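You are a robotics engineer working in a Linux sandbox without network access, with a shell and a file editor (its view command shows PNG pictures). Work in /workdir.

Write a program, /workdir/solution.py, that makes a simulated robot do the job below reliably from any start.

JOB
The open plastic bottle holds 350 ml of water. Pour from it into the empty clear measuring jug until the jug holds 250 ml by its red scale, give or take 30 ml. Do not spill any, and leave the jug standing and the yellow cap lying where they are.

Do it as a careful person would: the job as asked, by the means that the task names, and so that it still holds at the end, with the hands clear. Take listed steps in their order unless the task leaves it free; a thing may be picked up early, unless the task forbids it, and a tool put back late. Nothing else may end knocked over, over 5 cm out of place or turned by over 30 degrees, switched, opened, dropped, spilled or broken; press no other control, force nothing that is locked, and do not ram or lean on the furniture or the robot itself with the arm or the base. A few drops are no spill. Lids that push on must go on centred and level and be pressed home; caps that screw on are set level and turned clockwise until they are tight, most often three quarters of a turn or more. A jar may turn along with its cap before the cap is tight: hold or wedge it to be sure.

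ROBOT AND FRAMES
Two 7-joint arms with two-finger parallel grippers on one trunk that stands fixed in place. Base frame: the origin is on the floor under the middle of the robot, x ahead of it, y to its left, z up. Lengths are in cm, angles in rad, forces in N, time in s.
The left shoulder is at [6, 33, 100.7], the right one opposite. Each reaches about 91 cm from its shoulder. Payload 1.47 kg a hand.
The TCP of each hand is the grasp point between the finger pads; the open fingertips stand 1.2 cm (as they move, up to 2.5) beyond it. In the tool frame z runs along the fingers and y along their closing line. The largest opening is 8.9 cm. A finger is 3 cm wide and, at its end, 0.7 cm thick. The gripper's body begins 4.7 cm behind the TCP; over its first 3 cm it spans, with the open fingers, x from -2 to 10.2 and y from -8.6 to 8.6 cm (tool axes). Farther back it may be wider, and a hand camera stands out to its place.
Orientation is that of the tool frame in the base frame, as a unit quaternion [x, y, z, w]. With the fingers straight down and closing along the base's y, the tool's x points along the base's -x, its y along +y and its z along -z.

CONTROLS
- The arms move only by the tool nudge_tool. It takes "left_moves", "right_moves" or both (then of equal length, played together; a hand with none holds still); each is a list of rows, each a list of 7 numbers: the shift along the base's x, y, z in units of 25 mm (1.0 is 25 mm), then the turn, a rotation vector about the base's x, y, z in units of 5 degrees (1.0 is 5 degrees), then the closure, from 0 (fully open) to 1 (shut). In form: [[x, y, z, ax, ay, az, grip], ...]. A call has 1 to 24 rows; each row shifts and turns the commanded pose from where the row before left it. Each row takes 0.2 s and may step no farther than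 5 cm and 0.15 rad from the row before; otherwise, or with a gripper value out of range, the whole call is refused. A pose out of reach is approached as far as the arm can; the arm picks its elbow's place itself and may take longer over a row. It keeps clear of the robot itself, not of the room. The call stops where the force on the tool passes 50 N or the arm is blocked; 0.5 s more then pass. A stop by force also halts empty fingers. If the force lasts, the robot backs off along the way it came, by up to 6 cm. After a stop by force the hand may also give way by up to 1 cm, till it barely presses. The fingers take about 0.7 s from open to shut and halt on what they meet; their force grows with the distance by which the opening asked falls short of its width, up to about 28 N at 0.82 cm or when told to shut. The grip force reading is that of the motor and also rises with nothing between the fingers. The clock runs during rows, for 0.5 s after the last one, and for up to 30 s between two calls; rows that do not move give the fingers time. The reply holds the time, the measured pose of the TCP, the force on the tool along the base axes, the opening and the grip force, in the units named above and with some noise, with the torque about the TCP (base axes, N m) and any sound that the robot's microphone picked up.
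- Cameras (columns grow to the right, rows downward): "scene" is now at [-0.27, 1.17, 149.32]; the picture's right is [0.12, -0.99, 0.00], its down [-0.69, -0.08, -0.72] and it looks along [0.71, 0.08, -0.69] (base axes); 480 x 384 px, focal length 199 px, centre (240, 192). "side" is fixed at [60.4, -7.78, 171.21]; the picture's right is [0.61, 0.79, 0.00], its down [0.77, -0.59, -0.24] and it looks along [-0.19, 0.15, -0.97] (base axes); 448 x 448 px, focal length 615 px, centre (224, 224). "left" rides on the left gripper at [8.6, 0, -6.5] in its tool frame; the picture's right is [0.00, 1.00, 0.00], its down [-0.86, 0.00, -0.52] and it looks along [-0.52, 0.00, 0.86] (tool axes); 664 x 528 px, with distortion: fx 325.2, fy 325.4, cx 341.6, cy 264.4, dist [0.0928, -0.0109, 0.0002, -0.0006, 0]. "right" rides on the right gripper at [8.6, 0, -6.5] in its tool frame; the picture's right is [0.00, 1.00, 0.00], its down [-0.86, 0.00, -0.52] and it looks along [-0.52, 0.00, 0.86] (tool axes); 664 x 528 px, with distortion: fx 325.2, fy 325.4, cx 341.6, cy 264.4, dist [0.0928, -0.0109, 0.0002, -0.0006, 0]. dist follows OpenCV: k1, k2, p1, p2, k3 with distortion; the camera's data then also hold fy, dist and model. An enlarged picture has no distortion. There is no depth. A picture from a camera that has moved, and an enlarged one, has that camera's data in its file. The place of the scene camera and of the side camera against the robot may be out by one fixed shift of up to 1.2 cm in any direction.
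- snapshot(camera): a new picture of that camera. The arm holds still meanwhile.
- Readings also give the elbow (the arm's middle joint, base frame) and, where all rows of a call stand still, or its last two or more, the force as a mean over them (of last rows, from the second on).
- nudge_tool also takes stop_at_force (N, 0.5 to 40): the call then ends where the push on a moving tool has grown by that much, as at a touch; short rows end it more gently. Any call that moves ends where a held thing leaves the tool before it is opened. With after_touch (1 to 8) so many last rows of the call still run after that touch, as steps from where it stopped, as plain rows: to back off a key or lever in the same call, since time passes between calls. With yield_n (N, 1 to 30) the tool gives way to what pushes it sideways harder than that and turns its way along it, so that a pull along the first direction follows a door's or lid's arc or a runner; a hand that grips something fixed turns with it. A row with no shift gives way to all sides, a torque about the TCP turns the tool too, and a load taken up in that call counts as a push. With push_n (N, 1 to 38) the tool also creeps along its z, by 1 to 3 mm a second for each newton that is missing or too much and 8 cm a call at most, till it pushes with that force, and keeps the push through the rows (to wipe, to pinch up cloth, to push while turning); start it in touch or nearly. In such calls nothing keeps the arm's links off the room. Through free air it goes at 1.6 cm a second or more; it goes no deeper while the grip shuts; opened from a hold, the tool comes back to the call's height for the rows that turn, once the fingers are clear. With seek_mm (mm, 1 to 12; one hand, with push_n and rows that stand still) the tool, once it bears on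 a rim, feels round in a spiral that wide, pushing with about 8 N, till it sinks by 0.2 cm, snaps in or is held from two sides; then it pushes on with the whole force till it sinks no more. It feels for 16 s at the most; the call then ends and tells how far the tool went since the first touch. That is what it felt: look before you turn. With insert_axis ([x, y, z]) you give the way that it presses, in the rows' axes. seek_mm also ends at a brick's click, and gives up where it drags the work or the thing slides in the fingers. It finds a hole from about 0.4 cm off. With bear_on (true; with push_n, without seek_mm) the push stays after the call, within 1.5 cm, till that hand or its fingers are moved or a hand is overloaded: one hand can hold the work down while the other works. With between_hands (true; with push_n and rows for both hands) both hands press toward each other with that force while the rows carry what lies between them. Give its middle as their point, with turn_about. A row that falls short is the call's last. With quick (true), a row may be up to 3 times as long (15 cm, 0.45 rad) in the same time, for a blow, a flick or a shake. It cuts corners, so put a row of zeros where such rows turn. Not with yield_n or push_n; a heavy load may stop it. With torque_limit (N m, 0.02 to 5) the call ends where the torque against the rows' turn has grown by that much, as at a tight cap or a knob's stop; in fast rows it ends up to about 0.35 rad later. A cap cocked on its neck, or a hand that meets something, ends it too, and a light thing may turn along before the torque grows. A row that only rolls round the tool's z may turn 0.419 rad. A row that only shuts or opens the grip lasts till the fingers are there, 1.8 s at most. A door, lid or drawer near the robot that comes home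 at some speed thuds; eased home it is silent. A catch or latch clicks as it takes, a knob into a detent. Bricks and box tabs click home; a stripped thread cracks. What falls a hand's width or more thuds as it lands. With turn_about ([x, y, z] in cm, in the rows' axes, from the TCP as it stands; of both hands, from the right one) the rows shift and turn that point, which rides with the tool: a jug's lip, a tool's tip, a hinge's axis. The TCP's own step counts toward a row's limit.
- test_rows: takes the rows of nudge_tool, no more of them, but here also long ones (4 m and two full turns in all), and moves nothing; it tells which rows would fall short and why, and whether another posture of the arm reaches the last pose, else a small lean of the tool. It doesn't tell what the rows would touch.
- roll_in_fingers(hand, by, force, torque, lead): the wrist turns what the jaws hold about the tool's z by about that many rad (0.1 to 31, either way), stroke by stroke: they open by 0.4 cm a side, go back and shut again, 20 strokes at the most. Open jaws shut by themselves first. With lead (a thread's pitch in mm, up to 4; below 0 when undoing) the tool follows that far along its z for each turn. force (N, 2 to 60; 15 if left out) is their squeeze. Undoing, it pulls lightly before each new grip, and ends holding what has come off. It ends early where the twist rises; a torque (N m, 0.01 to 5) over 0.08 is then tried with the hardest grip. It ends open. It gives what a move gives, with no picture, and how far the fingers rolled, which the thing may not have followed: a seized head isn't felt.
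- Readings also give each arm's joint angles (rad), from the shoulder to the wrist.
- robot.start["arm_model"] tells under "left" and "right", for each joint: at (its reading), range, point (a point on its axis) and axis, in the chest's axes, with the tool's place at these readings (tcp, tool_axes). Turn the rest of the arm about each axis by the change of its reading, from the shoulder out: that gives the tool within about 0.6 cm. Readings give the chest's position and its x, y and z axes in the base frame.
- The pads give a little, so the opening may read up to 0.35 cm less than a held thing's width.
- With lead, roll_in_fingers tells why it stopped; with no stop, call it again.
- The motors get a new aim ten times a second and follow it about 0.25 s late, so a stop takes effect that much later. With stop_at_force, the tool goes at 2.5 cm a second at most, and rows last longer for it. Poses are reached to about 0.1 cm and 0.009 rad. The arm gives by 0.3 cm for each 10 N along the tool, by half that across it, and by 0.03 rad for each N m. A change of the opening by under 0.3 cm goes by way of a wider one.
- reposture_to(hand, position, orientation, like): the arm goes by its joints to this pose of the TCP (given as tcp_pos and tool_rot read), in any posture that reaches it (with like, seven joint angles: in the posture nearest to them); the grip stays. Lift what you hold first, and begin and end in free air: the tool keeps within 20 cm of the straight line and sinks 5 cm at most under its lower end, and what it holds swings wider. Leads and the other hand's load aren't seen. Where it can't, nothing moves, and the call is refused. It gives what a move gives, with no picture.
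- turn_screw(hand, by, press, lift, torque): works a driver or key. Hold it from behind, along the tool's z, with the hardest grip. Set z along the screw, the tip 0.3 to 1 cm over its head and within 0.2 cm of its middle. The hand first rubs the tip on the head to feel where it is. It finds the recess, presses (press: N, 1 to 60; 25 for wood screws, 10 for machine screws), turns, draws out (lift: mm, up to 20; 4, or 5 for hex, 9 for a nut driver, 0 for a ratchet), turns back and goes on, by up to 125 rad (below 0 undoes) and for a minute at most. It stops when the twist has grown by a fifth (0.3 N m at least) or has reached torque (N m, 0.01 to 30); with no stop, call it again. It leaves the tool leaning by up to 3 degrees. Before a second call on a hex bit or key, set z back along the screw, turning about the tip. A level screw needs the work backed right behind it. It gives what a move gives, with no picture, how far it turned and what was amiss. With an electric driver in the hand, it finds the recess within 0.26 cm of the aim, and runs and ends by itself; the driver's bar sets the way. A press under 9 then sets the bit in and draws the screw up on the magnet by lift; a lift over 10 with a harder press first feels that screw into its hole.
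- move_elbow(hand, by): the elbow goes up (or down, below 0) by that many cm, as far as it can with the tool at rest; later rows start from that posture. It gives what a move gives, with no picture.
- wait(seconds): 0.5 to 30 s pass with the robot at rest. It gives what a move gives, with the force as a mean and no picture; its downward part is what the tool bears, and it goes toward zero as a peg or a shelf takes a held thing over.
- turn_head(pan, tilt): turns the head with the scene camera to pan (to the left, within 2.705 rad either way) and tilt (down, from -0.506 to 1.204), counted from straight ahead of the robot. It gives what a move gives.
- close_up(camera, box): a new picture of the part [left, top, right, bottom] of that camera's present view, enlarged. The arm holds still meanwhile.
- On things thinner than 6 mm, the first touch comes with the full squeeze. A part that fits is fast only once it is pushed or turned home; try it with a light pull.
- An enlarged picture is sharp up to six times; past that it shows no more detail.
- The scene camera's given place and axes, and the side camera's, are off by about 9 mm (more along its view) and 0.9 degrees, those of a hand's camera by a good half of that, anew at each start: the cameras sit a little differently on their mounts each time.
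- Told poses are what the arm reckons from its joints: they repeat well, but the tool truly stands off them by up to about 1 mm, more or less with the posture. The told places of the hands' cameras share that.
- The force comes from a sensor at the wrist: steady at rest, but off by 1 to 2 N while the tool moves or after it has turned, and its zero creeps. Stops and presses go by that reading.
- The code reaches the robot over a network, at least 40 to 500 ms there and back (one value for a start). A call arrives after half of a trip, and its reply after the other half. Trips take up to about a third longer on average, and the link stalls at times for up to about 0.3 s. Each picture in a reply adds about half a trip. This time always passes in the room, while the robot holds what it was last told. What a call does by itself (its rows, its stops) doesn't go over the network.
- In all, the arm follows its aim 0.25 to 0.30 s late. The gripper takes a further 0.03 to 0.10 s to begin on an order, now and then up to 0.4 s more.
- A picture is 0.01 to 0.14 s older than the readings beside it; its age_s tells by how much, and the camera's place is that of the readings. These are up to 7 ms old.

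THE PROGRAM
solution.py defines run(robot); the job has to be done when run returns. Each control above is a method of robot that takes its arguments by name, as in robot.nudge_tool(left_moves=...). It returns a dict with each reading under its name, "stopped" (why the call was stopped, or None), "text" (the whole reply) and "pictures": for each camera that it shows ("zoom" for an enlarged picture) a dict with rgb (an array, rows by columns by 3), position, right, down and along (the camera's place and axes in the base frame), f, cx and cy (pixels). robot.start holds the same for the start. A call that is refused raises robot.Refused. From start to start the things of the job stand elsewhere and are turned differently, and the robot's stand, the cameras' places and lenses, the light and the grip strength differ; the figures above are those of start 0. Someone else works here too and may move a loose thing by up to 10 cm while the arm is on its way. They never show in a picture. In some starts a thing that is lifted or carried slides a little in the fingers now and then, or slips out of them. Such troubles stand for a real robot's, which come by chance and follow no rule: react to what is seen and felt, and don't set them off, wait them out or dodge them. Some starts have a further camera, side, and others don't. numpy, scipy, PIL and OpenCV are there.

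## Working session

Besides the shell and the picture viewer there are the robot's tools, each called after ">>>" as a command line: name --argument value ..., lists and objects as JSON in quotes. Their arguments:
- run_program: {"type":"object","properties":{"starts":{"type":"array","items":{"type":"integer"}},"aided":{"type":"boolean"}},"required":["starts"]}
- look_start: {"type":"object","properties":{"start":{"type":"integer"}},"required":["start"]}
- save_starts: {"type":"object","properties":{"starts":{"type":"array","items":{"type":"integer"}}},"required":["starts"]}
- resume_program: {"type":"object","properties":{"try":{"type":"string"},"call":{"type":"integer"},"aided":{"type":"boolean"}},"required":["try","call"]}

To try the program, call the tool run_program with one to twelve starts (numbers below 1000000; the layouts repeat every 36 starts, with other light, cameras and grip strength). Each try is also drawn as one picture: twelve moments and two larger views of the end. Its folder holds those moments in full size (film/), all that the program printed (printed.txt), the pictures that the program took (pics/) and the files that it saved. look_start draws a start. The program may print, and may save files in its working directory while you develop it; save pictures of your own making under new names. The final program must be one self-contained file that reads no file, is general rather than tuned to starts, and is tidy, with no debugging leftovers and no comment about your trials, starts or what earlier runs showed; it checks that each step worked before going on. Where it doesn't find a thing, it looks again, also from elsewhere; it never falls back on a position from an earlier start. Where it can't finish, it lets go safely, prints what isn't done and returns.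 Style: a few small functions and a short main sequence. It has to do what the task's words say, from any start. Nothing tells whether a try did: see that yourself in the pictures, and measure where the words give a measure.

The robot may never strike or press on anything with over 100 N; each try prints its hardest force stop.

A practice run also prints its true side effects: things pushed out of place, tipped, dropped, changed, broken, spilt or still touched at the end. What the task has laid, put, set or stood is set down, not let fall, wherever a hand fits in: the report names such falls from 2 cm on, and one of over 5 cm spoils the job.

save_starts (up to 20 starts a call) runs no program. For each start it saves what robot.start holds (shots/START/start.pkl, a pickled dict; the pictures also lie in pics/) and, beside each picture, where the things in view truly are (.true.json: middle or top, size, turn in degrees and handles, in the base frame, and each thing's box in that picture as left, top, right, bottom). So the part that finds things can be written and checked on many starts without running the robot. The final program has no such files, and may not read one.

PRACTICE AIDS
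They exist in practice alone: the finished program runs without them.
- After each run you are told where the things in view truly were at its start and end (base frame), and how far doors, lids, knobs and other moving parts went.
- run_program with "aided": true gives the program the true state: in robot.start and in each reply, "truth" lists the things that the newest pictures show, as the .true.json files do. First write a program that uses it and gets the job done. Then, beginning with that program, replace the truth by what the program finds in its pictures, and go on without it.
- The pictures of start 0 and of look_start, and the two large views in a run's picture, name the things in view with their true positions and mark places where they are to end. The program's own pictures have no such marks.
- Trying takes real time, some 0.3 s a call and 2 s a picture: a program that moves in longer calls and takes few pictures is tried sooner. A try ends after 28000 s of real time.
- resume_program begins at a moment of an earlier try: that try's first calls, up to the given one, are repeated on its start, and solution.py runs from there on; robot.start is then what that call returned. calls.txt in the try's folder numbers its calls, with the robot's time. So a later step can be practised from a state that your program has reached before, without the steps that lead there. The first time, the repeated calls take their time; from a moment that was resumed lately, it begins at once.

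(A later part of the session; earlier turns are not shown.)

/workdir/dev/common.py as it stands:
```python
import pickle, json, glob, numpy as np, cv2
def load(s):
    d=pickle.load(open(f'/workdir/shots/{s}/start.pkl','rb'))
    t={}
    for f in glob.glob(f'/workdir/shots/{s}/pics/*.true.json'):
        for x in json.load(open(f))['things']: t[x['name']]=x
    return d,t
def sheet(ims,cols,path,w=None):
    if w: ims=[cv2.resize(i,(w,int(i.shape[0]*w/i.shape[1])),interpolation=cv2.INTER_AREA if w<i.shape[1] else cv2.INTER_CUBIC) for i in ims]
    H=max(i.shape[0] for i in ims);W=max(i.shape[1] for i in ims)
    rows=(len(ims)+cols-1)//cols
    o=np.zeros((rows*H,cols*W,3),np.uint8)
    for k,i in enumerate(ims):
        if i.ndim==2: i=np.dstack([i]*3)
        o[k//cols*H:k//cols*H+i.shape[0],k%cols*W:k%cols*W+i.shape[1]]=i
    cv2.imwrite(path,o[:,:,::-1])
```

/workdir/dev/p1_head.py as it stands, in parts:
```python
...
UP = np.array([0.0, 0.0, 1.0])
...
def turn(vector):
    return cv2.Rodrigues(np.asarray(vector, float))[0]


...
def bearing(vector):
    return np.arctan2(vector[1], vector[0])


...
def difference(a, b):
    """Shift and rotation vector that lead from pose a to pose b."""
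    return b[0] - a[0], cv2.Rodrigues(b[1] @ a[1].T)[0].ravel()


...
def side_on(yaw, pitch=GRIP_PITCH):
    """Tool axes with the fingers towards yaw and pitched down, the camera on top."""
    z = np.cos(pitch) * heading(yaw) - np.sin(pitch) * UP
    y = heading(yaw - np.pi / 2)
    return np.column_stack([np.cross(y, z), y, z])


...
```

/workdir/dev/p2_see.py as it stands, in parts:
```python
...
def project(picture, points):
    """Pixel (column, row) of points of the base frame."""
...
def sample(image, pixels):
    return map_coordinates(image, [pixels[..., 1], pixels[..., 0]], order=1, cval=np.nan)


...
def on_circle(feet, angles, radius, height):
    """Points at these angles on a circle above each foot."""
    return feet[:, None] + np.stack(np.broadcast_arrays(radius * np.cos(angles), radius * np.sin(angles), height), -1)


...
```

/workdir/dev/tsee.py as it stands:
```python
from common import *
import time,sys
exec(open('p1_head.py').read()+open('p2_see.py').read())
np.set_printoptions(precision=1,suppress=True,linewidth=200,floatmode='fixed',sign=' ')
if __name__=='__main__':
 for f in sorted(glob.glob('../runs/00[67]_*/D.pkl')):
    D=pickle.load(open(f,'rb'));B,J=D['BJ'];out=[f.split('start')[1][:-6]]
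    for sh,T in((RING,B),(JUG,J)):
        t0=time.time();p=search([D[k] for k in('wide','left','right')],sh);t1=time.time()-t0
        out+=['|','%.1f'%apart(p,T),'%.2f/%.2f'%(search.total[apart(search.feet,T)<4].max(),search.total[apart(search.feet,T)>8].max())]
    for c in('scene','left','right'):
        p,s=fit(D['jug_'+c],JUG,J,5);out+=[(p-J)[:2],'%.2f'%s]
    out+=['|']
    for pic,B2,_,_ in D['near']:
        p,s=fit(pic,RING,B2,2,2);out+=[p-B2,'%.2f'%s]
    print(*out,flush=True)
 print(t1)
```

```bash
cd /workdir/runs; grep -v KEY 008_start2/printed.txt; grep -v KEY 008_start0/printed.txt | head -30; cat 008_start0/calls.txt | tail -12 | cut -c1-250; du -sh 008_start0
```

```text
  8   4.8 fit RING table 5 [38.37 -5.14 75.  ] 0.58
  9   4.8 fit RING table 5 [38.74 -5.37 75.  ] 0.33
 10   4.8 fit RING table 5 [39.11 -5.03 75.  ] 0.72
 11   4.8 fit JUG table 5 [1.12 0.94 0.  ] 0.63
 12   4.8 fit JUG table 5 [-0.67  0.4   0.  ] 0.55
 13   4.8 fit JUG table 5 [-0.04  0.61  0.  ] 0.62
 13   4.8 plan_job left cost 1.49 yaw -0.11 [38.84 -5.19 75.  ] [79.01 15.77 75.  ]
 15  14.8 fit JUG table 12 [0.17 0.53 0.  ] 0.66
 16  14.8 fit FING space 1.0 [ 1.7  -0.1  -0.08] 0.33
 16  14.8 fit RING table 12 [38.21 -5.48 75.  ] 0.62
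 18  18.2 fit JUG table 12 [0.1  0.56 0.  ] 0.67
 19  18.2 fit FING space 1.0 [-0.15 -0.37  0.65] 0.32
 19  18.2 fit RING space 1.4 [39.25 -5.6  73.45] 0.70
 21  20.6 fit FING space 1.0 [ 0.22 -0.26  0.33] 0.81
 21  20.6 fit RING space 1.0 [40.07 -6.07 74.65] 0.71
 23  24.0 weigh 70 8.88 0.2
   INHAND 24 [-0.71  0.01  1.15]
   INHAND 25 [-0.83  0.02 -0.91]
 26  29.9 weigh 545 5.99 26.6
 27  29.9 fit JUG table 12 [0.19 0.46 0.  ] 0.66
   INHAND 29 [-0.84  0.07 -1.55]
 30  38.2 fit JUG table 12 [0.17 0.61 0.  ] 0.65
 32  43.5 watch tilt 61.9 g 545 R [-1.38  0.74 -3.07] 0.48 J [ 1.86 -2.8   0.  ] 0.59 J [ 0.55 -2.94  1.12] 0.59 lv [0.   0.32]
 35  46.6 watch tilt 62.1 g 431 R [0.07 0.03 0.07] 0.46 J [ 1.77 -2.74  0.  ] 0.55 J [ 2.79 -2.69 -0.46] 0.56 lv [0.   0.14]
 38  50.4 watch tilt 70.6 g 425 R [ 0.21  0.3  -0.15] 0.50 J [ 1.27 -2.95  0.  ] 0.56 J [ 1.85 -2.61 -0.62] 0.58 lv [0.   0.28]
 41  54.1 watch tilt 77.7 g 422 R [ 0.15  0.2  -0.13] 0.55 J [ 0.82 -3.13  0.  ] 0.58 J [-0.13 -3.18  0.8 ] 0.60 lv [0.   0.31]
 44  57.1 watch tilt 78.4 g 390 R [-0.    0.01 -0.03] 0.57 J [ 0.92 -3.21  0.  ] 0.58 J [-0.07 -3.17  1.22] 0.58 lv [0.   0.21]
 47  60.1 watch tilt 80.1 g 410 R [ 0.07  0.08 -0.03] 0.58 J [ 0.74 -3.23  0.  ] 0.56 J [-0.41 -3.23  1.28] 0.60 lv [0.   0.24]
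 50  63.3 watch tilt 81.8 g 406 R [ 0.04  0.05 -0.03] 0.60 J [ 0.58 -3.2   0.  ] 0.58 J [ 2.03 -3.14 -0.86] 0.59 lv [0.  0.1]
 53  66.6 watch tilt 84.1 g 359 R [ 0.06  0.07 -0.03] 0.61 J [ 0.49 -3.24  0.  ] 0.59 J [ 2.79 -2.88 -1.98] 0.59 lv [0.   0.31]
 56  69.8 watch tilt 86.0 g 303 R [ 0.04  0.04 -0.03] 0.63 J [ 0.4  -3.26  0.  ] 0.62 J [-0.03 -3.31  0.32] 0.63 lv [87.5  0.5]
 59  73.0 watch tilt 87.8 g 279 R [ 0.04  0.04 -0.01] 0.64 J [ 0.24 -3.23  0.  ] 0.63 J [ 1.3  -3.01 -0.88] 0.59 lv [109.56   0.34]
 62  76.1 watch tilt 90.2 g 222 R [ 0.08  0.08 -0.01] 0.66 J [ 0.11 -3.29  0.  ] 0.65 J [ 0.72 -3.22 -0.56] 0.62 lv [171.09   0.55]
 65  79.1 watch tilt 90.0 g 187 R [-0.03 -0.02 -0.06] 0.66 J [ 0.16 -3.35  0.  ] 0.58 J [ 2.18 -3.22 -1.9 ] 0.58 lv [207.03   0.32]
 68  82.1 watch tilt 90.4 g 184 R [0. 0. 0.] 0.67 J [ 0.13 -3.34  0.  ] 0.60 J [-0.19 -3.35  0.27] 0.62 lv [210.16   0.49]
 71  85.1 watch tilt 91.3 g 175 R [ 0.04  0.04 -0.04] 0.66 J [-0.03 -3.37  0.  ] 0.60 J [ 0.14 -3.35 -0.14] 0.60 lv [219.53   0.62]
 74  88.0 watch tilt 91.8 g 165 R [0.03 0.02 0.03] 0.67 J [-0.03 -3.24  0.  ] 0.61 J [ 1.92 -3.24 -1.3 ] 0.57 lv [166.41   0.19]
 77  91.0 watch tilt 92.7 g 153 R [0.03 0.02 0.03] 0.67 J [-0.07 -3.27  0.  ] 0.61 J [ 0.58 -3.23 -0.51] 0.59 lv [232.03   0.43]
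 80  94.0 watch tilt 93.1 g 134 R [0. 0. 0.] 0.68 J [-0.08 -3.27  0.  ] 0.60 J [ 0.58 -3.14 -0.52] 0.58 lv [236.72   0.3 ]
 83  97.0 watch tilt 93.5 g 121 R [ 0.02  0.02 -0.03] 0.68 J [-0.12 -3.33  0.  ] 0.61 J [-0.34 -3.36  0.17] 0.62 lv [265.32   0.54]
 86 102.7 watch tilt 62.2 g 191 R [-0.8  -1.03  0.14] 0.47 J [ 1.73 -2.77  0.  ] 0.58 J [ 1.64 -2.79  0.08] 0.58 lv [278.23   0.42]
 88 107.9 fit JUG table 12 [ 1.71 -2.65  0.  ] 0.60
   STOP 91 nudge_tool stopped in row 3 (left hand): the force on the tool changed by as much as was asked; the commanded pose now lies on the row's line, as far along as the tool got
 93 121.3 weigh -7 8.88 0.1
   INHAND 95 [-0.53 -0.03 -1.67]
 96 127.2 weigh 114 5.88 26.3
 99 132.4 weigh -1 8.88 0.0
LEFT IN BOTTLE 118.32000000000001
Done: the jug holds 278 ml.
102 137.2 fit JUG table 3 [ 2.19 -2.59  0.  ] 0.54
102 137.2 fit JUG space 1.2 [ 0.97 -2.94  0.78] 0.58
FINAL scene (np.float64(270.16129032258067), np.float64(0.6066548670513232))
103 137.2 fit JUG table 3 [-0.1  0.4  0. ] 0.58
103 137.2 fit JUG space 1.2 [ 0.88  0.93 -0.59] 0.54
FINAL right (np.float64(254.03225806451616), np.float64(0.45279841701977824))
  8   4.8 fit RING table 5 [ 56.14 -10.07  75.  ] 0.71
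  9   4.8 fit RING table 5 [ 55.37 -10.5   75.  ] 0.70
 10   4.8 fit RING table 5 [56.   -9.16 75.  ] 0.70
 11   4.8 fit JUG table 5 [-0.52  0.36  0.  ] 0.70
 12   4.8 fit JUG table 5 [-0.31  0.56  0.  ] 0.64
 13   4.8 fit JUG table 5 [0.26 0.07 0.  ] 0.64
 13   4.8 plan_job right cost 0.80 yaw 0.69 [55.75 -9.87 75.  ] [60.96  7.03 75.  ]
 15  15.4 fit JUG table 12 [-0.01  0.41  0.  ] 0.70
 16  15.4 fit FING space 1.0 [-0.03  0.31 -0.28] 0.57
 16  15.4 fit RING table 12 [55.55 -9.84 75.  ] 0.58
 18  18.7 fit JUG table 12 [-0.04  0.4   0.  ] 0.69
 19  18.7 fit FING space 1.0 [ 0.08  0.26 -0.32] 0.76
 19  18.7 fit RING space 1.4 [ 55.63 -10.11  75.  ] 0.66
 21  20.8 fit FING space 1.0 [ 0.1   0.26 -0.3 ] 0.77
 21  20.8 fit RING space 1.0 [56.42 -9.4  74.54] 0.66
 23  24.3 weigh -378 8.88 0.1
   INHAND 24 [-0.88 -0.    1.  ]
 26  29.5 weigh 399 5.88 27.0
 27  29.5 fit JUG table 12 [-0.04  0.42  0.  ] 0.70
 29  31.8 fit JUG table 12 [-0.04  0.41  0.  ] 0.70
 31  37.0 watch tilt 62.1 g 399 R [-0.18  0.   -0.13] 0.75 J [0.05 0.57 0.  ] 0.68 J [-0.07  0.53  0.08] 0.68 lv [0.   0.34]
 34  40.8 watch tilt 70.4 g 526 R [0.   0.03 0.03] 0.74 J [0.09 0.55 0.  ] 0.68 J [0.03 0.52 0.06] 0.68 lv [0.   0.32]
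 37  44.6 watch tilt 78.0 g 527 R [-0.02  0.02  0.01] 0.69 J [0.12 0.53 0.  ] 0.65 J [-0.02  0.52  0.15] 0.65 lv [0.   0.33]
 40  47.8 watch tilt 80.3 g 533 R [ 0.01 -0.05 -0.04] 0.68 J [0.03 0.57 0.  ] 0.64 J [-0.07  0.53  0.1 ] 0.64 lv [0.   0.32]
 43  51.0 watch tilt 82.1 g 517 R [0.   0.03 0.03] 0.66 J [0.07 0.52 0.  ] 0.66 J [ 0.67  0.62 -0.59] 0.62 lv [0.   0.24]
 46  54.3 watch tilt 83.9 g 478 R [-0.02 -0.   -0.02] 0.64 J [0.13 0.62 0.  ] 0.62 J [ 0.66  0.75 -0.65] 0.60 lv [0.   0.35]
 49  57.5 watch tilt 86.0 g 452 R [0. 0. 0.] 0.62 J [0.13 0.54 0.  ] 0.65 J [-0.15  0.51  0.26] 0.67 lv [102.21   0.55]
 52  60.6 watch tilt 87.9 g 414 R [ 0.02 -0.02 -0.01] 0.62 J [0.07 0.58 0.  ] 0.62 J [-0.1   0.54  0.15] 0.63 lv [146.09   0.64]
 55  63.7 watch tilt 89.6 g 374 R [-0.02  0.02  0.01] 0.62 J [0.11 0.56 0.  ] 0.63 J [-0.46  0.52  0.62] 0.62 lv [180.47   0.63]
 58  66.7 watch tilt 90.6 g 349 R [-0.02  0.   -0.02] 0.63 J [0.12 0.63 0.  ] 0.61 J [-0.03  0.62  0.16] 0.61 lv [202.34   0.6 ]
66 78.2 s wait
67 78.4 s close_up
68 83.5 s nudge_tool
69 83.7 s close_up
70 86.1 s nudge_tool
71 89.3 s nudge_tool
72 90.9 s nudge_tool
73 93.5 s wait
74 95.0 s nudge_tool
75 96.8 s nudge_tool
76 99.4 s wait
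77 100.7 s nudge_tool
38M	008_start0
```

View /workdir/runs/008_start2/film.png

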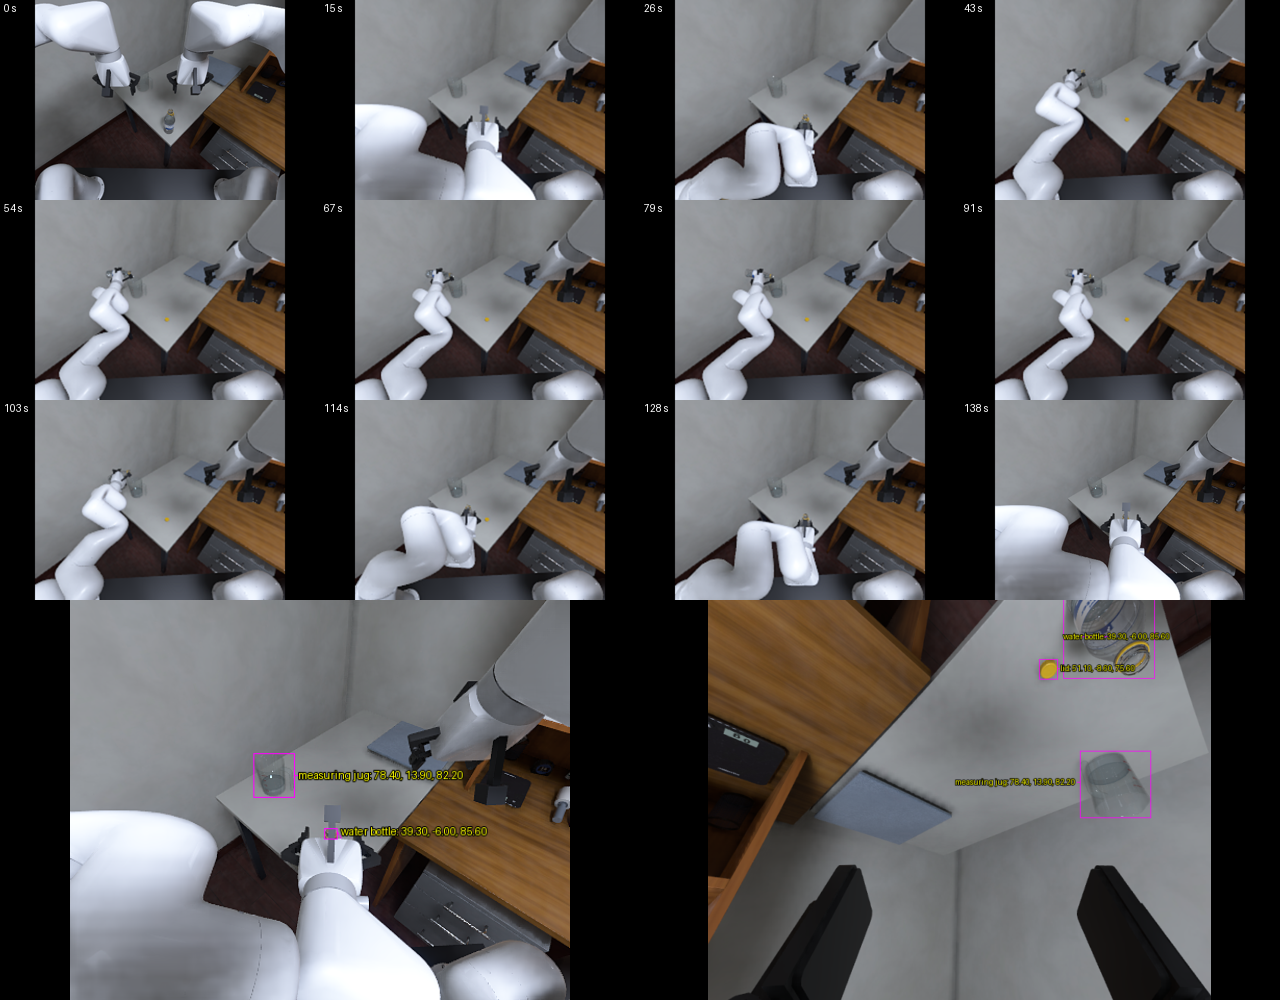

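```bash
cd /workdir/dev; cat > v3.py <<'E'
from tsee import *
np.set_printoptions(precision=2)
L=pickle.load(open('../runs/008_start0/log.pkl','rb'))['log']
for i,(n,k,o) in enumerate(L):
    if 'right_tcp_pos' in o and (i<33 or i>64): print(i,n,o['time'],o['right_tcp_pos'],o['right_wrist_force'],o.get('right_mean force'),o['right_wrist_torque'],o['right_grip_width'])
for i in(22,76,77,78): print(i,L[i][1],L[i][2]['text'])
for s in(1,3):
  L=pickle.load(open(f'../runs/008_start{s}/log.pkl','rb'))['log']
  cmd=None
  for i,(n,k,o) in enumerate(L):
    if 'right_tcp_pos' not in o: continue
    m=np.array(o['right_tcp_pos']),Rotation.from_quat(o['right_tool_rot']).as_matrix()
    if n=='reposture_to' and k['hand']=='right': cmd=np.array(k['position']),Rotation.from_quat(k['orientation']).as_matrix()
    if n=='nudge_tool':
        for r in k['right_moves']: cmd=cmd[0]+2.5*np.array(r[:3]),turn(np.radians(5*np.array(r[3:6])))@cmd[1]
    if cmd and i<72 and n!='wait': d=difference(cmd,m);print(i,n,d[0],np.degrees(d[1])@m[1],np.degrees(np.arccos((cmd[1]@side_on(0.).T)[2,2])).round(2),np.degrees(np.arccos((m[1]@side_on(0.).T)[2,2])).round(2))
E
python v3.py
```

```text
0 start 0.0 [35.85, -15.57, 118.13] [0.0, 0.0, 0.0] None [0.0, 0.0, 0.0] 8.88
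1 reposture_to 1.8 [34.11, -24.15, 122.87] [0.1, 0.6, -1.0] None [-0.07, -0.05, -0.05] 8.88
2 reposture_to 3.5 [34.13, -24.06, 122.86] [0.0, 0.3, -0.8] None [-0.02, -0.05, -0.02] 8.88
3 turn_head 4.8 [34.13, -24.08, 122.86] [0.1, 0.3, -0.9] None [-0.02, -0.05, -0.02] 8.88
14 reposture_to 15.4 [47.16, -16.88, 108.48] [2.1, -0.6, -0.7] None [0.09, 0.09, 0.27] 8.88
17 nudge_tool 18.7 [48.62, -15.47, 91.47] [3.0, -0.6, -0.2] None [0.04, 0.1, 0.36] 8.88
20 nudge_tool 20.8 [52.22, -12.93, 87.61] [2.9, -0.7, 0.0] None [0.02, 0.12, 0.36] 8.88
22 nudge_tool 22.6 [56.26, -9.52, 84.73] [1.2, -2.0, 4.1] None [-0.02, 0.18, 0.37] 8.88
23 wait 24.3 [56.25, -9.51, 84.72] [1.1, -1.8, 3.5] [1.15, -1.83, 3.71] [0.01, 0.14, 0.34] 8.88
24 nudge_tool 26.3 [56.18, -9.54, 84.7] [2.8, -0.7, 2.2] [1.96, -1.12, 3.08] [0.07, 0.08, 0.36] 5.88
25 nudge_tool 27.9 [56.2, -9.64, 87.55] [2.8, -0.7, -3.9] None [0.06, 0.07, 0.34] 5.88
26 wait 29.5 [56.2, -9.61, 87.54] [2.8, -0.7, -3.8] [2.86, -0.58, -3.91] [0.07, 0.07, 0.33] 5.88
28 nudge_tool 31.8 [67.55, -11.97, 87.48] [2.8, -0.1, -4.4] None [0.07, -0.03, 0.17] 5.88
30 nudge_tool 37.0 [68.94, -3.67, 94.01] [3.2, 0.2, -5.3] None [0.19, -0.11, 0.17] 5.93
32 nudge_tool 39.1 [68.9, -3.63, 93.97] [3.7, 0.1, -4.9] None [0.17, -0.1, 0.22] 5.93
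65 nudge_tool 75.6 [68.85, -3.71, 93.96] [3.5, 0.1, -2.7] None [0.15, -0.07, 0.22] 5.93
66 wait 78.2 [68.86, -3.71, 93.97] [3.3, 0.1, -2.7] [3.44, 0.16, -2.75] [0.14, -0.08, 0.19] 5.93
68 nudge_tool 83.5 [67.58, -12.07, 87.49] [2.7, -0.2, -1.6] None [0.05, 0.06, 0.19] 5.88
70 nudge_tool 86.1 [56.24, -9.54, 87.48] [3.4, -0.7, -1.4] None [0.02, 0.13, 0.4] 5.88
71 nudge_tool 89.3 [56.28, -9.57, 84.71] [0.2, 0.2, -0.2] None [0.01, -0.01, 0.0] 5.88
72 nudge_tool 90.9 [56.28, -9.57, 84.71] [0.0, 0.1, 0.3] [-0.02, 0.05, 0.07] [-0.04, 0.03, -0.01] 8.88
73 wait 93.5 [56.28, -9.57, 84.71] [-0.1, 0.0, 0.1] [-0.1, 0.03, 0.1] [-0.01, 0.01, -0.01] 8.88
74 nudge_tool 95.0 [56.29, -9.56, 84.73] [-0.5, -0.1, 0.1] [-0.28, -0.19, 0.43] [0.04, 0.03, 0.03] 5.88
75 nudge_tool 96.8 [56.31, -9.54, 85.74] [-0.3, -0.1, -0.5] None [0.0, 0.0, -0.02] 5.83
76 wait 99.4 [56.31, -9.54, 85.74] [-0.4, -0.2, 0.1] [-0.24, -0.26, -0.07] [0.0, 0.01, -0.03] 5.83
77 nudge_tool 100.7 [56.32, -9.58, 85.72] [-2.1, -1.3, 17.7] None [-0.1, 0.39, -0.07] 5.88
22 {'right_moves': [[0.40411798430758666, 0.34082873925113544, -0.3110000000000014, 0.001925378750404532, 0.0018129449920820443, 0.01010724442411668, 0.0], [0.40411798430758666, 0.34082873925113544, -0.31099999999999567, 0.0019253787504043603, 0.00181294499208163, 0.010107244424116788, 0.0], [0.40411798430758666, 0.34082873925113616, -0.3110000000000014, 0.0019253787504044419, 0.0018129449920823847, 0.010107244424116636, 0.0], [0.40411798430758666, 0.34082873925113544, -0.3110000000000014, 0.00192537875040431, 0.0018129449920819129, 0.010107244424116745, 0.0]]} time: 22.6
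left_tcp_pos: [34.13, 24.1, 122.91]
left_tool_rot: [-0.003, 0.975, 0.002, 0.221]
left_wrist_force: [0.0, 0.1, 0.2]
left_wrist_torque: [-0.01, 0.0, 0.01]
left_grip_width: 8.88
left_grip_force: 0.0
left_joint angles: [0.243, -0.822, 0.098, 2.086, -0.072, 1.454, -2.819]
left_elbow: [-11.49, 36.79, 124.48]
right_tcp_pos: [56.26, -9.52, 84.73]
right_tool_rot: [0.731, 0.261, 0.594, -0.211]
right_wrist_force: [1.2, -2.0, 4.1]
right_wrist_torque: [-0.02, 0.18, 0.37]
right_grip_width: 8.88
right_grip_force: 0.1
right_joint angles: [0.278, 0.819, -0.04, 2.368, -0.436, -1.415, 0.007]
right_elbow: [30.1, -26.4, 116.91]
right joints allow a turn about the tool's z of: [5.061, -4.014]
chest position: [0.02, 0.0, 100.69]
chest axes: [[1.0, 0.0, 0.0001], [0.0, 1.0, 0.0], [-0.0001, 0.0, 1.0]]
head pan, tilt: [-0.051, 0.799]
76 {'seconds': 2} time: 99.4
left_tcp_pos: [34.14, 24.1, 122.91]
left_tool_rot: [-0.003, 0.975, 0.002, 0.221]
left_wrist_force: [-0.4, 0.2, 0.3]
left_mean force: [-0.33, 0.35, 0.27]
left_wrist_torque: [-0.03, -0.03, 0.0]
left_grip_width: 8.88
left_grip_force: 0.0
left_joint angles: [0.244, -0.822, 0.098, 2.086, -0.072, 1.454, -2.817]
left_elbow: [-11.49, 36.79, 124.48]
right_tcp_pos: [56.31, -9.54, 85.74]
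right_tool_rot: [0.732, 0.263, 0.592, -0.21]
right_wrist_force: [-0.4, -0.2, 0.1]
right_mean force: [-0.24, -0.26, -0.07]
right_wrist_torque: [0.0, 0.01, -0.03]
right_grip_width: 5.83
right_grip_force: 26.5
right_joint angles: [0.283, 0.777, -0.051, 2.388, -0.442, -1.393, 0.017]
right_elbow: [29.4, -26.51, 117.9]
chest position: [0.02, 0.0, 100.69]
chest axes: [[1.0, 0.0, 0.0], [0.0, 1.0, 0.0], [0.0, 0.0, 1.0]]
head pan, tilt: [-0.051, 0.799]
77 {'right_moves': [[-0.003999999999999204, -0.003999999999999915, -0.13733333333333347, 0.012798059600225883, -0.0005045829949908126, 0.011062599905333103, 1.0], [-0.004000000000002046, -0.0040000000000006255, -0.13733333333333347, 0.012798059600226248, -0.0005045829949907875, 0.011062599905332683, 1.0], [-0.003999999999999204, -0.003999999999999915, -0.13733333333333347, 0.012798059600225831, -0.0005045829949906063, 0.011062599905333165, 1.0]]} time: 100.7
left_tcp_pos: [34.1, 24.1, 122.92]
left_tool_rot: [-0.003, 0.975, 0.002, 0.221]
left_wrist_force: [-0.4, 0.1, 0.4]
left_wrist_torque: [0.0, -0.03, 0.01]
left_grip_width: 8.88
left_grip_force: 0.1
left_joint angles: [0.244, -0.822, 0.098, 2.086, -0.072, 1.454, -2.817]
left_elbow: [-11.49, 36.79, 124.48]
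right_tcp_pos: [56.32, -9.58, 85.72]
right_tool_rot: [0.729, 0.264, 0.594, -0.215]
right_wrist_force: [-2.1, -1.3, 17.7]
right_wrist_torque: [-0.1, 0.39, -0.07]
right_grip_width: 5.88
right_grip_force: 27.4
right_joint angles: [0.276, 0.787, -0.051, 2.377, -0.457, -1.403, 0.021]
right_elbow: [29.59, -26.61, 117.69]
right joints allow a turn about the tool's z of: [5.236, -4.014]
chest position: [-0.01, 0.0, 100.69]
chest axes: [[1.0, 0.0, 0.0004], [0.0, 1.0, 0.0], [-0.0004, 0.0, 1.0]]
head pan, tilt: [-0.051, 0.799]Traceback (most recent call last):
  File "/workdir/dev/v3.py", line 6, in <module>
    for i in(22,76,77,78): print(i,L[i][1],L[i][2]['text'])
                                   ~^^^
IndexError: list index out of range
```

View /workdir/runs/008_start0/film.png

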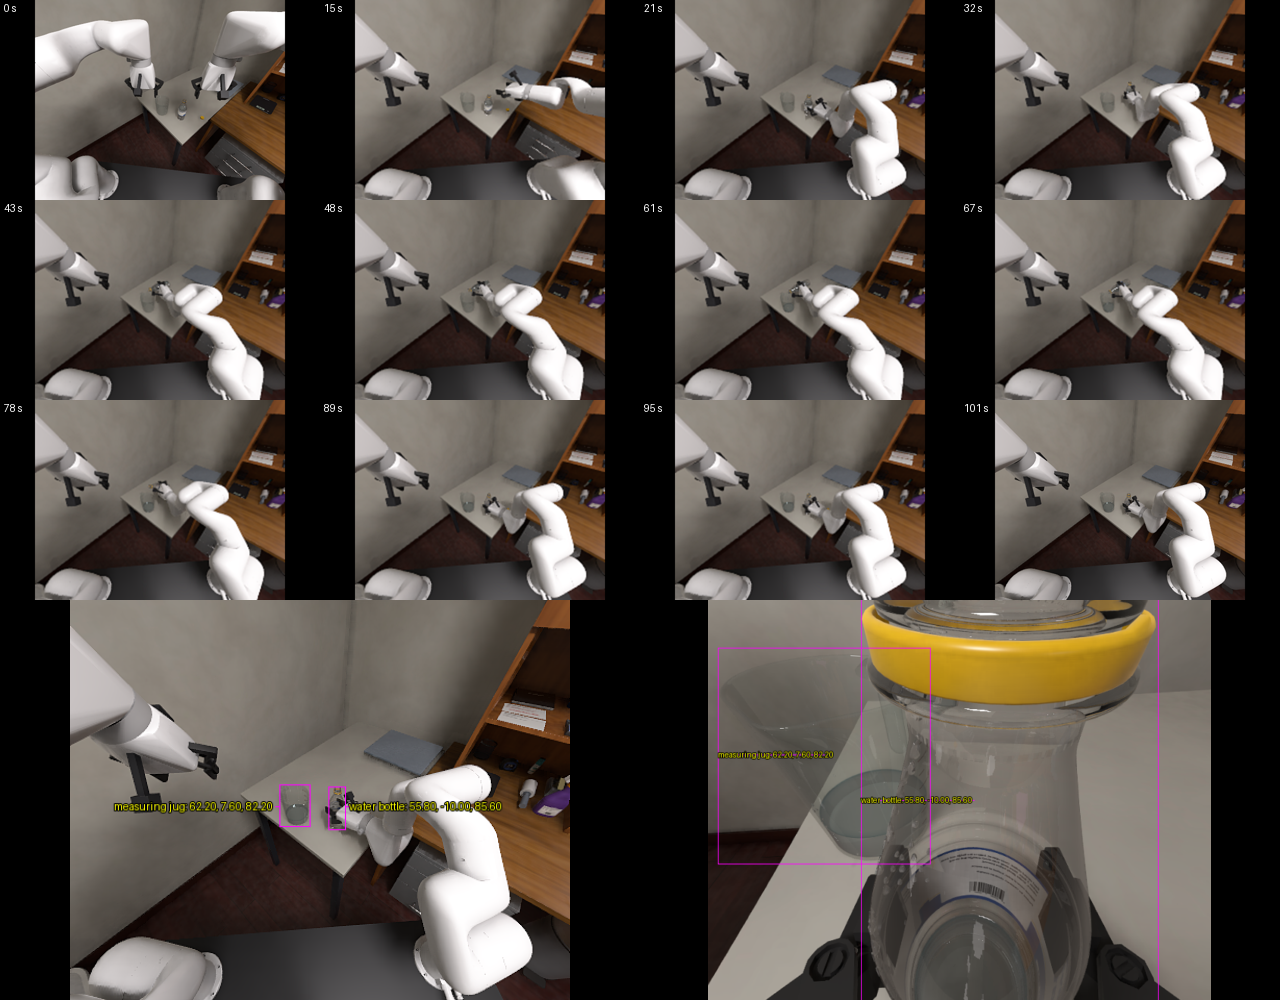

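```bash
cd /workdir/dev; sed -i '3,6d' v3.py; python v3.py
```

```text
1 reposture_to [-0.04  0.01 -0.01] [ 0.22 -0.08  0.26] 103.58 103.66
2 reposture_to [-0.01  0.05  0.01] [ 0.08 -0.08  0.17] 103.58 103.65
3 turn_head [-0.00  0.06  0.01] [ 0.08 -0.08  0.17] 103.58 103.65
14 reposture_to [-0.03  0.06 -0.03] [ 0.09  0.04 -0.04] 10.92 10.88
17 nudge_tool [-0.03  0.02 -0.05] [-0.09 -0.13  0.16] 0.05 0.23
20 nudge_tool [ 0.03 -0.01 -0.05] [ 0.02  0.16  0.10] 0.19 0.29
22 nudge_tool [ 0.08  0.02 -0.09] [ 0.07  0.14  0.17] 0.19 0.08
24 nudge_tool [ 0.01  0.04 -0.01] [ 0.15  0.04  0.09] 0.19 0.12
25 nudge_tool [ 0.01  0.03 -0.08] [ 0.25 -0.17 -0.07] 0.13 0.25
28 nudge_tool [ 0.05 -0.04 -0.11] [ 0.18  0.01  0.12] 0.04 0.2
30 nudge_tool [ 0.08  0.03 -0.15] [-0.02  0.03  0.10] 62.16 62.06
32 nudge_tool [ 0.11 -0.03 -0.11] [-0.13  0.03  0.21] 62.1 61.92
35 nudge_tool [ 0.09 -0.02 -0.16] [ 0.17 -0.09 -0.22] 70.71 70.89
38 nudge_tool [ 0.04 -0.04 -0.15] [ 0.11  0.18  0.08] 77.89 77.79
41 nudge_tool [ 0.05 -0.02 -0.18] [ 0.13  0.28 -0.16] 80.18 80.3
44 nudge_tool [ 0.05 -0.01 -0.10] [ 0.24  0.18  0.17] 82.01 81.79
47 nudge_tool [ 0.07 -0.02 -0.12] [ 0.01  0.13  0.19] 84.21 84.02
50 nudge_tool [ 0.01  0.03 -0.04] [ 0.29  0.17 -0.01] 86.19 86.14
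53 nudge_tool [-0.02 -0.01 -0.16] [ 0.10  0.10 -0.02] 88.05 88.05
56 nudge_tool [ 0.04  0.03 -0.17] [ 0.09  0.25  0.21] 89.47 89.24
59 nudge_tool [ 0.00 -0.01 -0.09] [ 0.07  0.29 -0.14] 91.15 91.27
62 nudge_tool [ 0.06  0.05 -0.10] [-0.06  0.21 -0.21] 91.7 91.92
65 nudge_tool [ 0.01 -0.01 -0.06] [ 0.10  0.03 -0.21] 92.13 92.31
68 nudge_tool [ 0.06  0.06 -0.14] [-0.17  0.05  0.13] 92.6 92.52
71 nudge_tool [ 0.02  0.02 -0.09] [ 0.09 -0.13  0.06] 93.27 93.19
1 reposture_to [ 0.03  0.01 -0.05] [-0.19 -0.06  0.01] 103.59 103.65
2 reposture_to [ 0.04  0.02 -0.01] [-0.30 -0.06  0.04] 103.59 103.65
3 turn_head [ 0.03  0.02  0.00] [-0.30 -0.06  0.04] 103.59 103.65
14 reposture_to [-0.03  0.02 -0.01] [ 0.07 -0.34 -0.25] 10.92 11.26
17 nudge_tool [-0.03 -0.03  0.02] [-0.27  0.05  0.01] 0.41 0.43
20 nudge_tool [-0.03 -0.04  0.05] [-0.15 -0.27 -0.18] 0.07 0.36
22 nudge_tool [-0.03  0.00  0.01] [ 0.00 -0.12  0.06] 0.34 0.3
24 nudge_tool [-0.04 -0.02  0.04] [-0.09  0.03 -0.04] 0.34 0.34
25 nudge_tool [-0.05 -0.04  0.02] [-0.02  0.01  0.15] 0.06 0.2
28 nudge_tool [-0.04 -0.04  0.04] [-0.08 -0.10 -0.02] 0.14 0.21
30 nudge_tool [-0.02  0.04 -0.07] [ 0.38  0.19 -0.19] 61.96 62.07
32 nudge_tool [ 0.03  0.06 -0.07] [ 0.33  0.19 -0.25] 61.89 62.07
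35 nudge_tool [ 0.00 -0.02 -0.07] [ 0.02 -0.18  0.10] 70.42 70.32
38 nudge_tool [-0.03 -0.06 -0.13] [-0.12  0.04  0.05] 78.12 78.09
41 nudge_tool [-0.03 -0.02 -0.01] [-0.20  0.17  0.11] 80.02 79.96
44 nudge_tool [-0.00  0.01 -0.06] [-0.17  0.23 -0.09] 82.04 82.17
47 nudge_tool [ 0.03  0.02 -0.04] [-0.03  0.21  0.02] 84.06 84.05
50 nudge_tool [-0.01 -0.01 -0.06] [ 0.10  0.16  0.22] 86.01 85.77
53 nudge_tool [-0.04 -0.00  0.00] [-0.24  0.19 -0.14] 88.24 88.42
56 nudge_tool [-0.04 -0.05 -0.06] [ 0.01  0.00  0.07] 89.65 89.58
59 nudge_tool [-0.02 -0.00 -0.12] [ 0.18 -0.07  0.15] 91.8 91.62
62 nudge_tool [-0.06 -0.01 -0.05] [-0.08 -0.06 -0.10] 93.11 93.22
65 nudge_tool [ 0.01 -0.02 -0.02] [-0.32 -0.11  0.22] 93.26 93.12
68 nudge_tool [ 0.06 -0.03 -0.04] [-0.04 -0.15 -0.07] 62.15 62.23
71 nudge_tool [ 0.02 -0.02 -0.13] [-0.13  0.05 -0.05] 0.26 0.27
```

```bash
cd /workdir/dev; cat > v4.py <<'E'
from tsee import *
ims=[]
for s in range(4):
    D=pickle.load(open(f'../runs/008_start{s}/log.pkl','rb'));L=D['log']
    lv=D['levels'][:-2] if s else D['levels']
    for i,pic,jug in [lv[-5],lv[-3],lv[-2],lv[-1]]: ims.append(L[i][2]['pictures']['zoom']['rgb'])
sheet(ims,4,'../pics/a.png')
E
python v4.py
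```

```text
(no output)
```

View /workdir/pics/a.png

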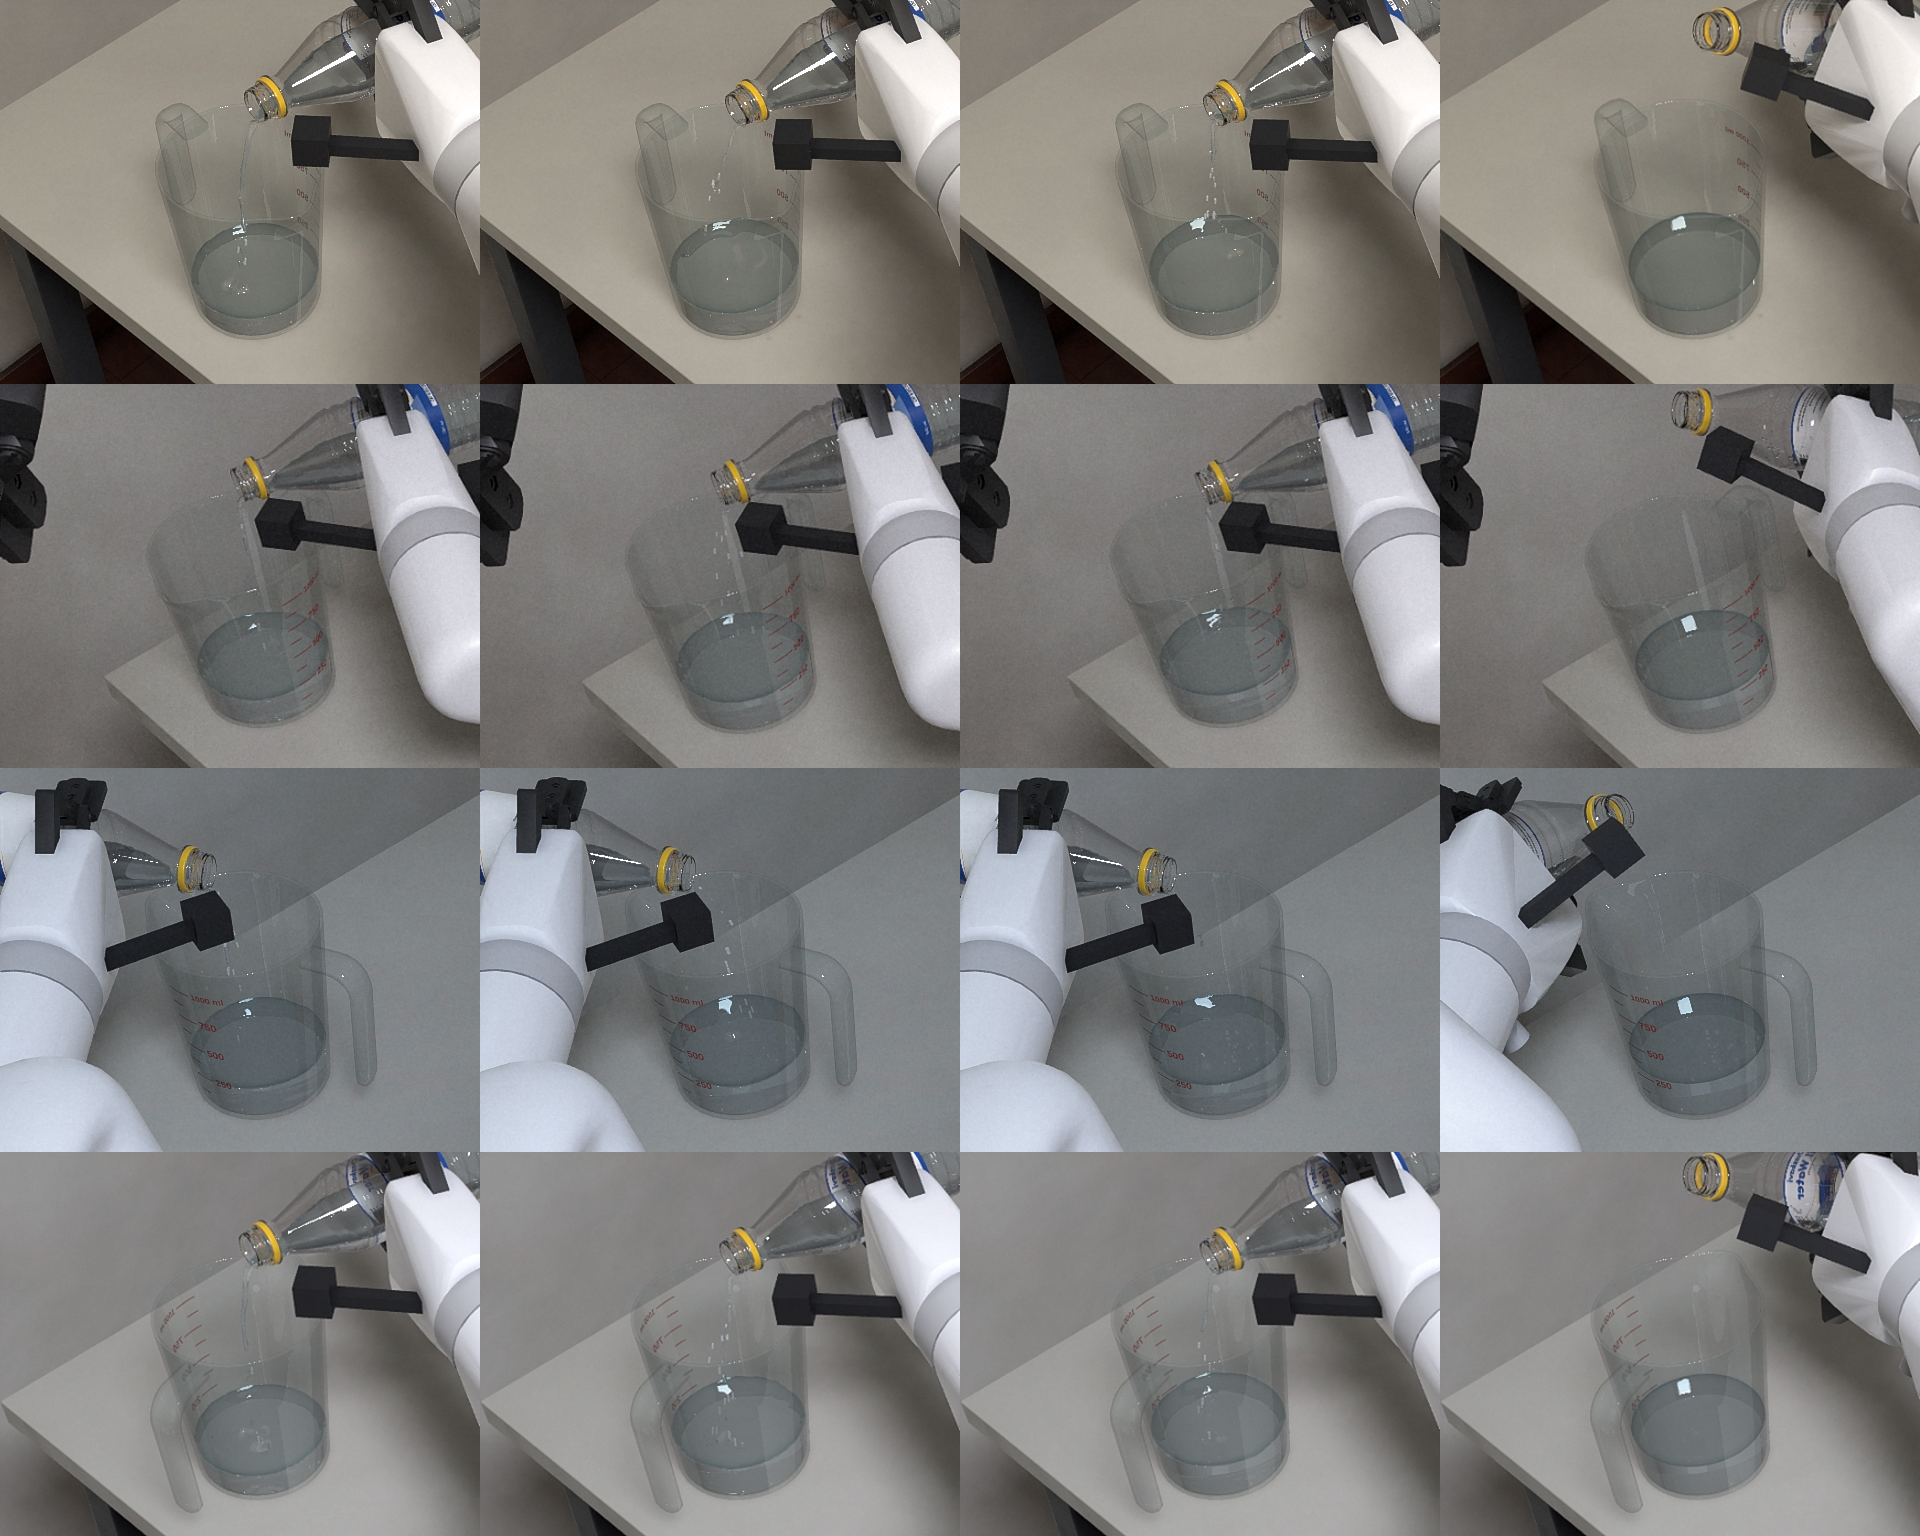

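```bash
cd /workdir/dev; python -c "import matplotlib; print(matplotlib.__version__)"; cat > v4.py <<'E'
from tsee import *
ims=[]
for s in range(4):
    D=pickle.load(open(f'../runs/008_start{s}/log.pkl','rb'));L=D['log']
    lv=D['levels'];fin=lv[-2:] if s else lv[-1:]*2
    if s: lv=lv[:-2]
    for i,pic,jug in [lv[2],lv[-3],lv[-1]]+fin:
        pic={**pic,'rgb':L[i][2]['pictures']['zoom']['rgb']}
        h=np.arange(6,-1.5,-.02)[:,None];a=bearing(pic['position']-jug)+np.linspace(-np.pi/2,1.5*np.pi,380)
        P=project(pic,on_circle(jug+h*UP,a,4.78+.069*h,0.))
        im=np.dstack([np.nan_to_num(sample(pic['rgb'][...,c].astype(float),P)) for c in range(3)])
        m=np.median(im);im=np.uint8(np.clip((im/m-.55)*255,0,255)).copy()
        for z in(0,1,2,3,3.75): im[int((6-z)/.02),::8]=(255,0,0)
        ims.append(im)
sheet(ims,5,'../pics/a.png')
E
python v4.py
```

```text
Traceback (most recent call last):
  File "<string>", line 1, in <module>
    import matplotlib; print(matplotlib.__version__)
    ^^^^^^^^^^^^^^^^^
ModuleNotFoundError: No module named 'matplotlib'
```

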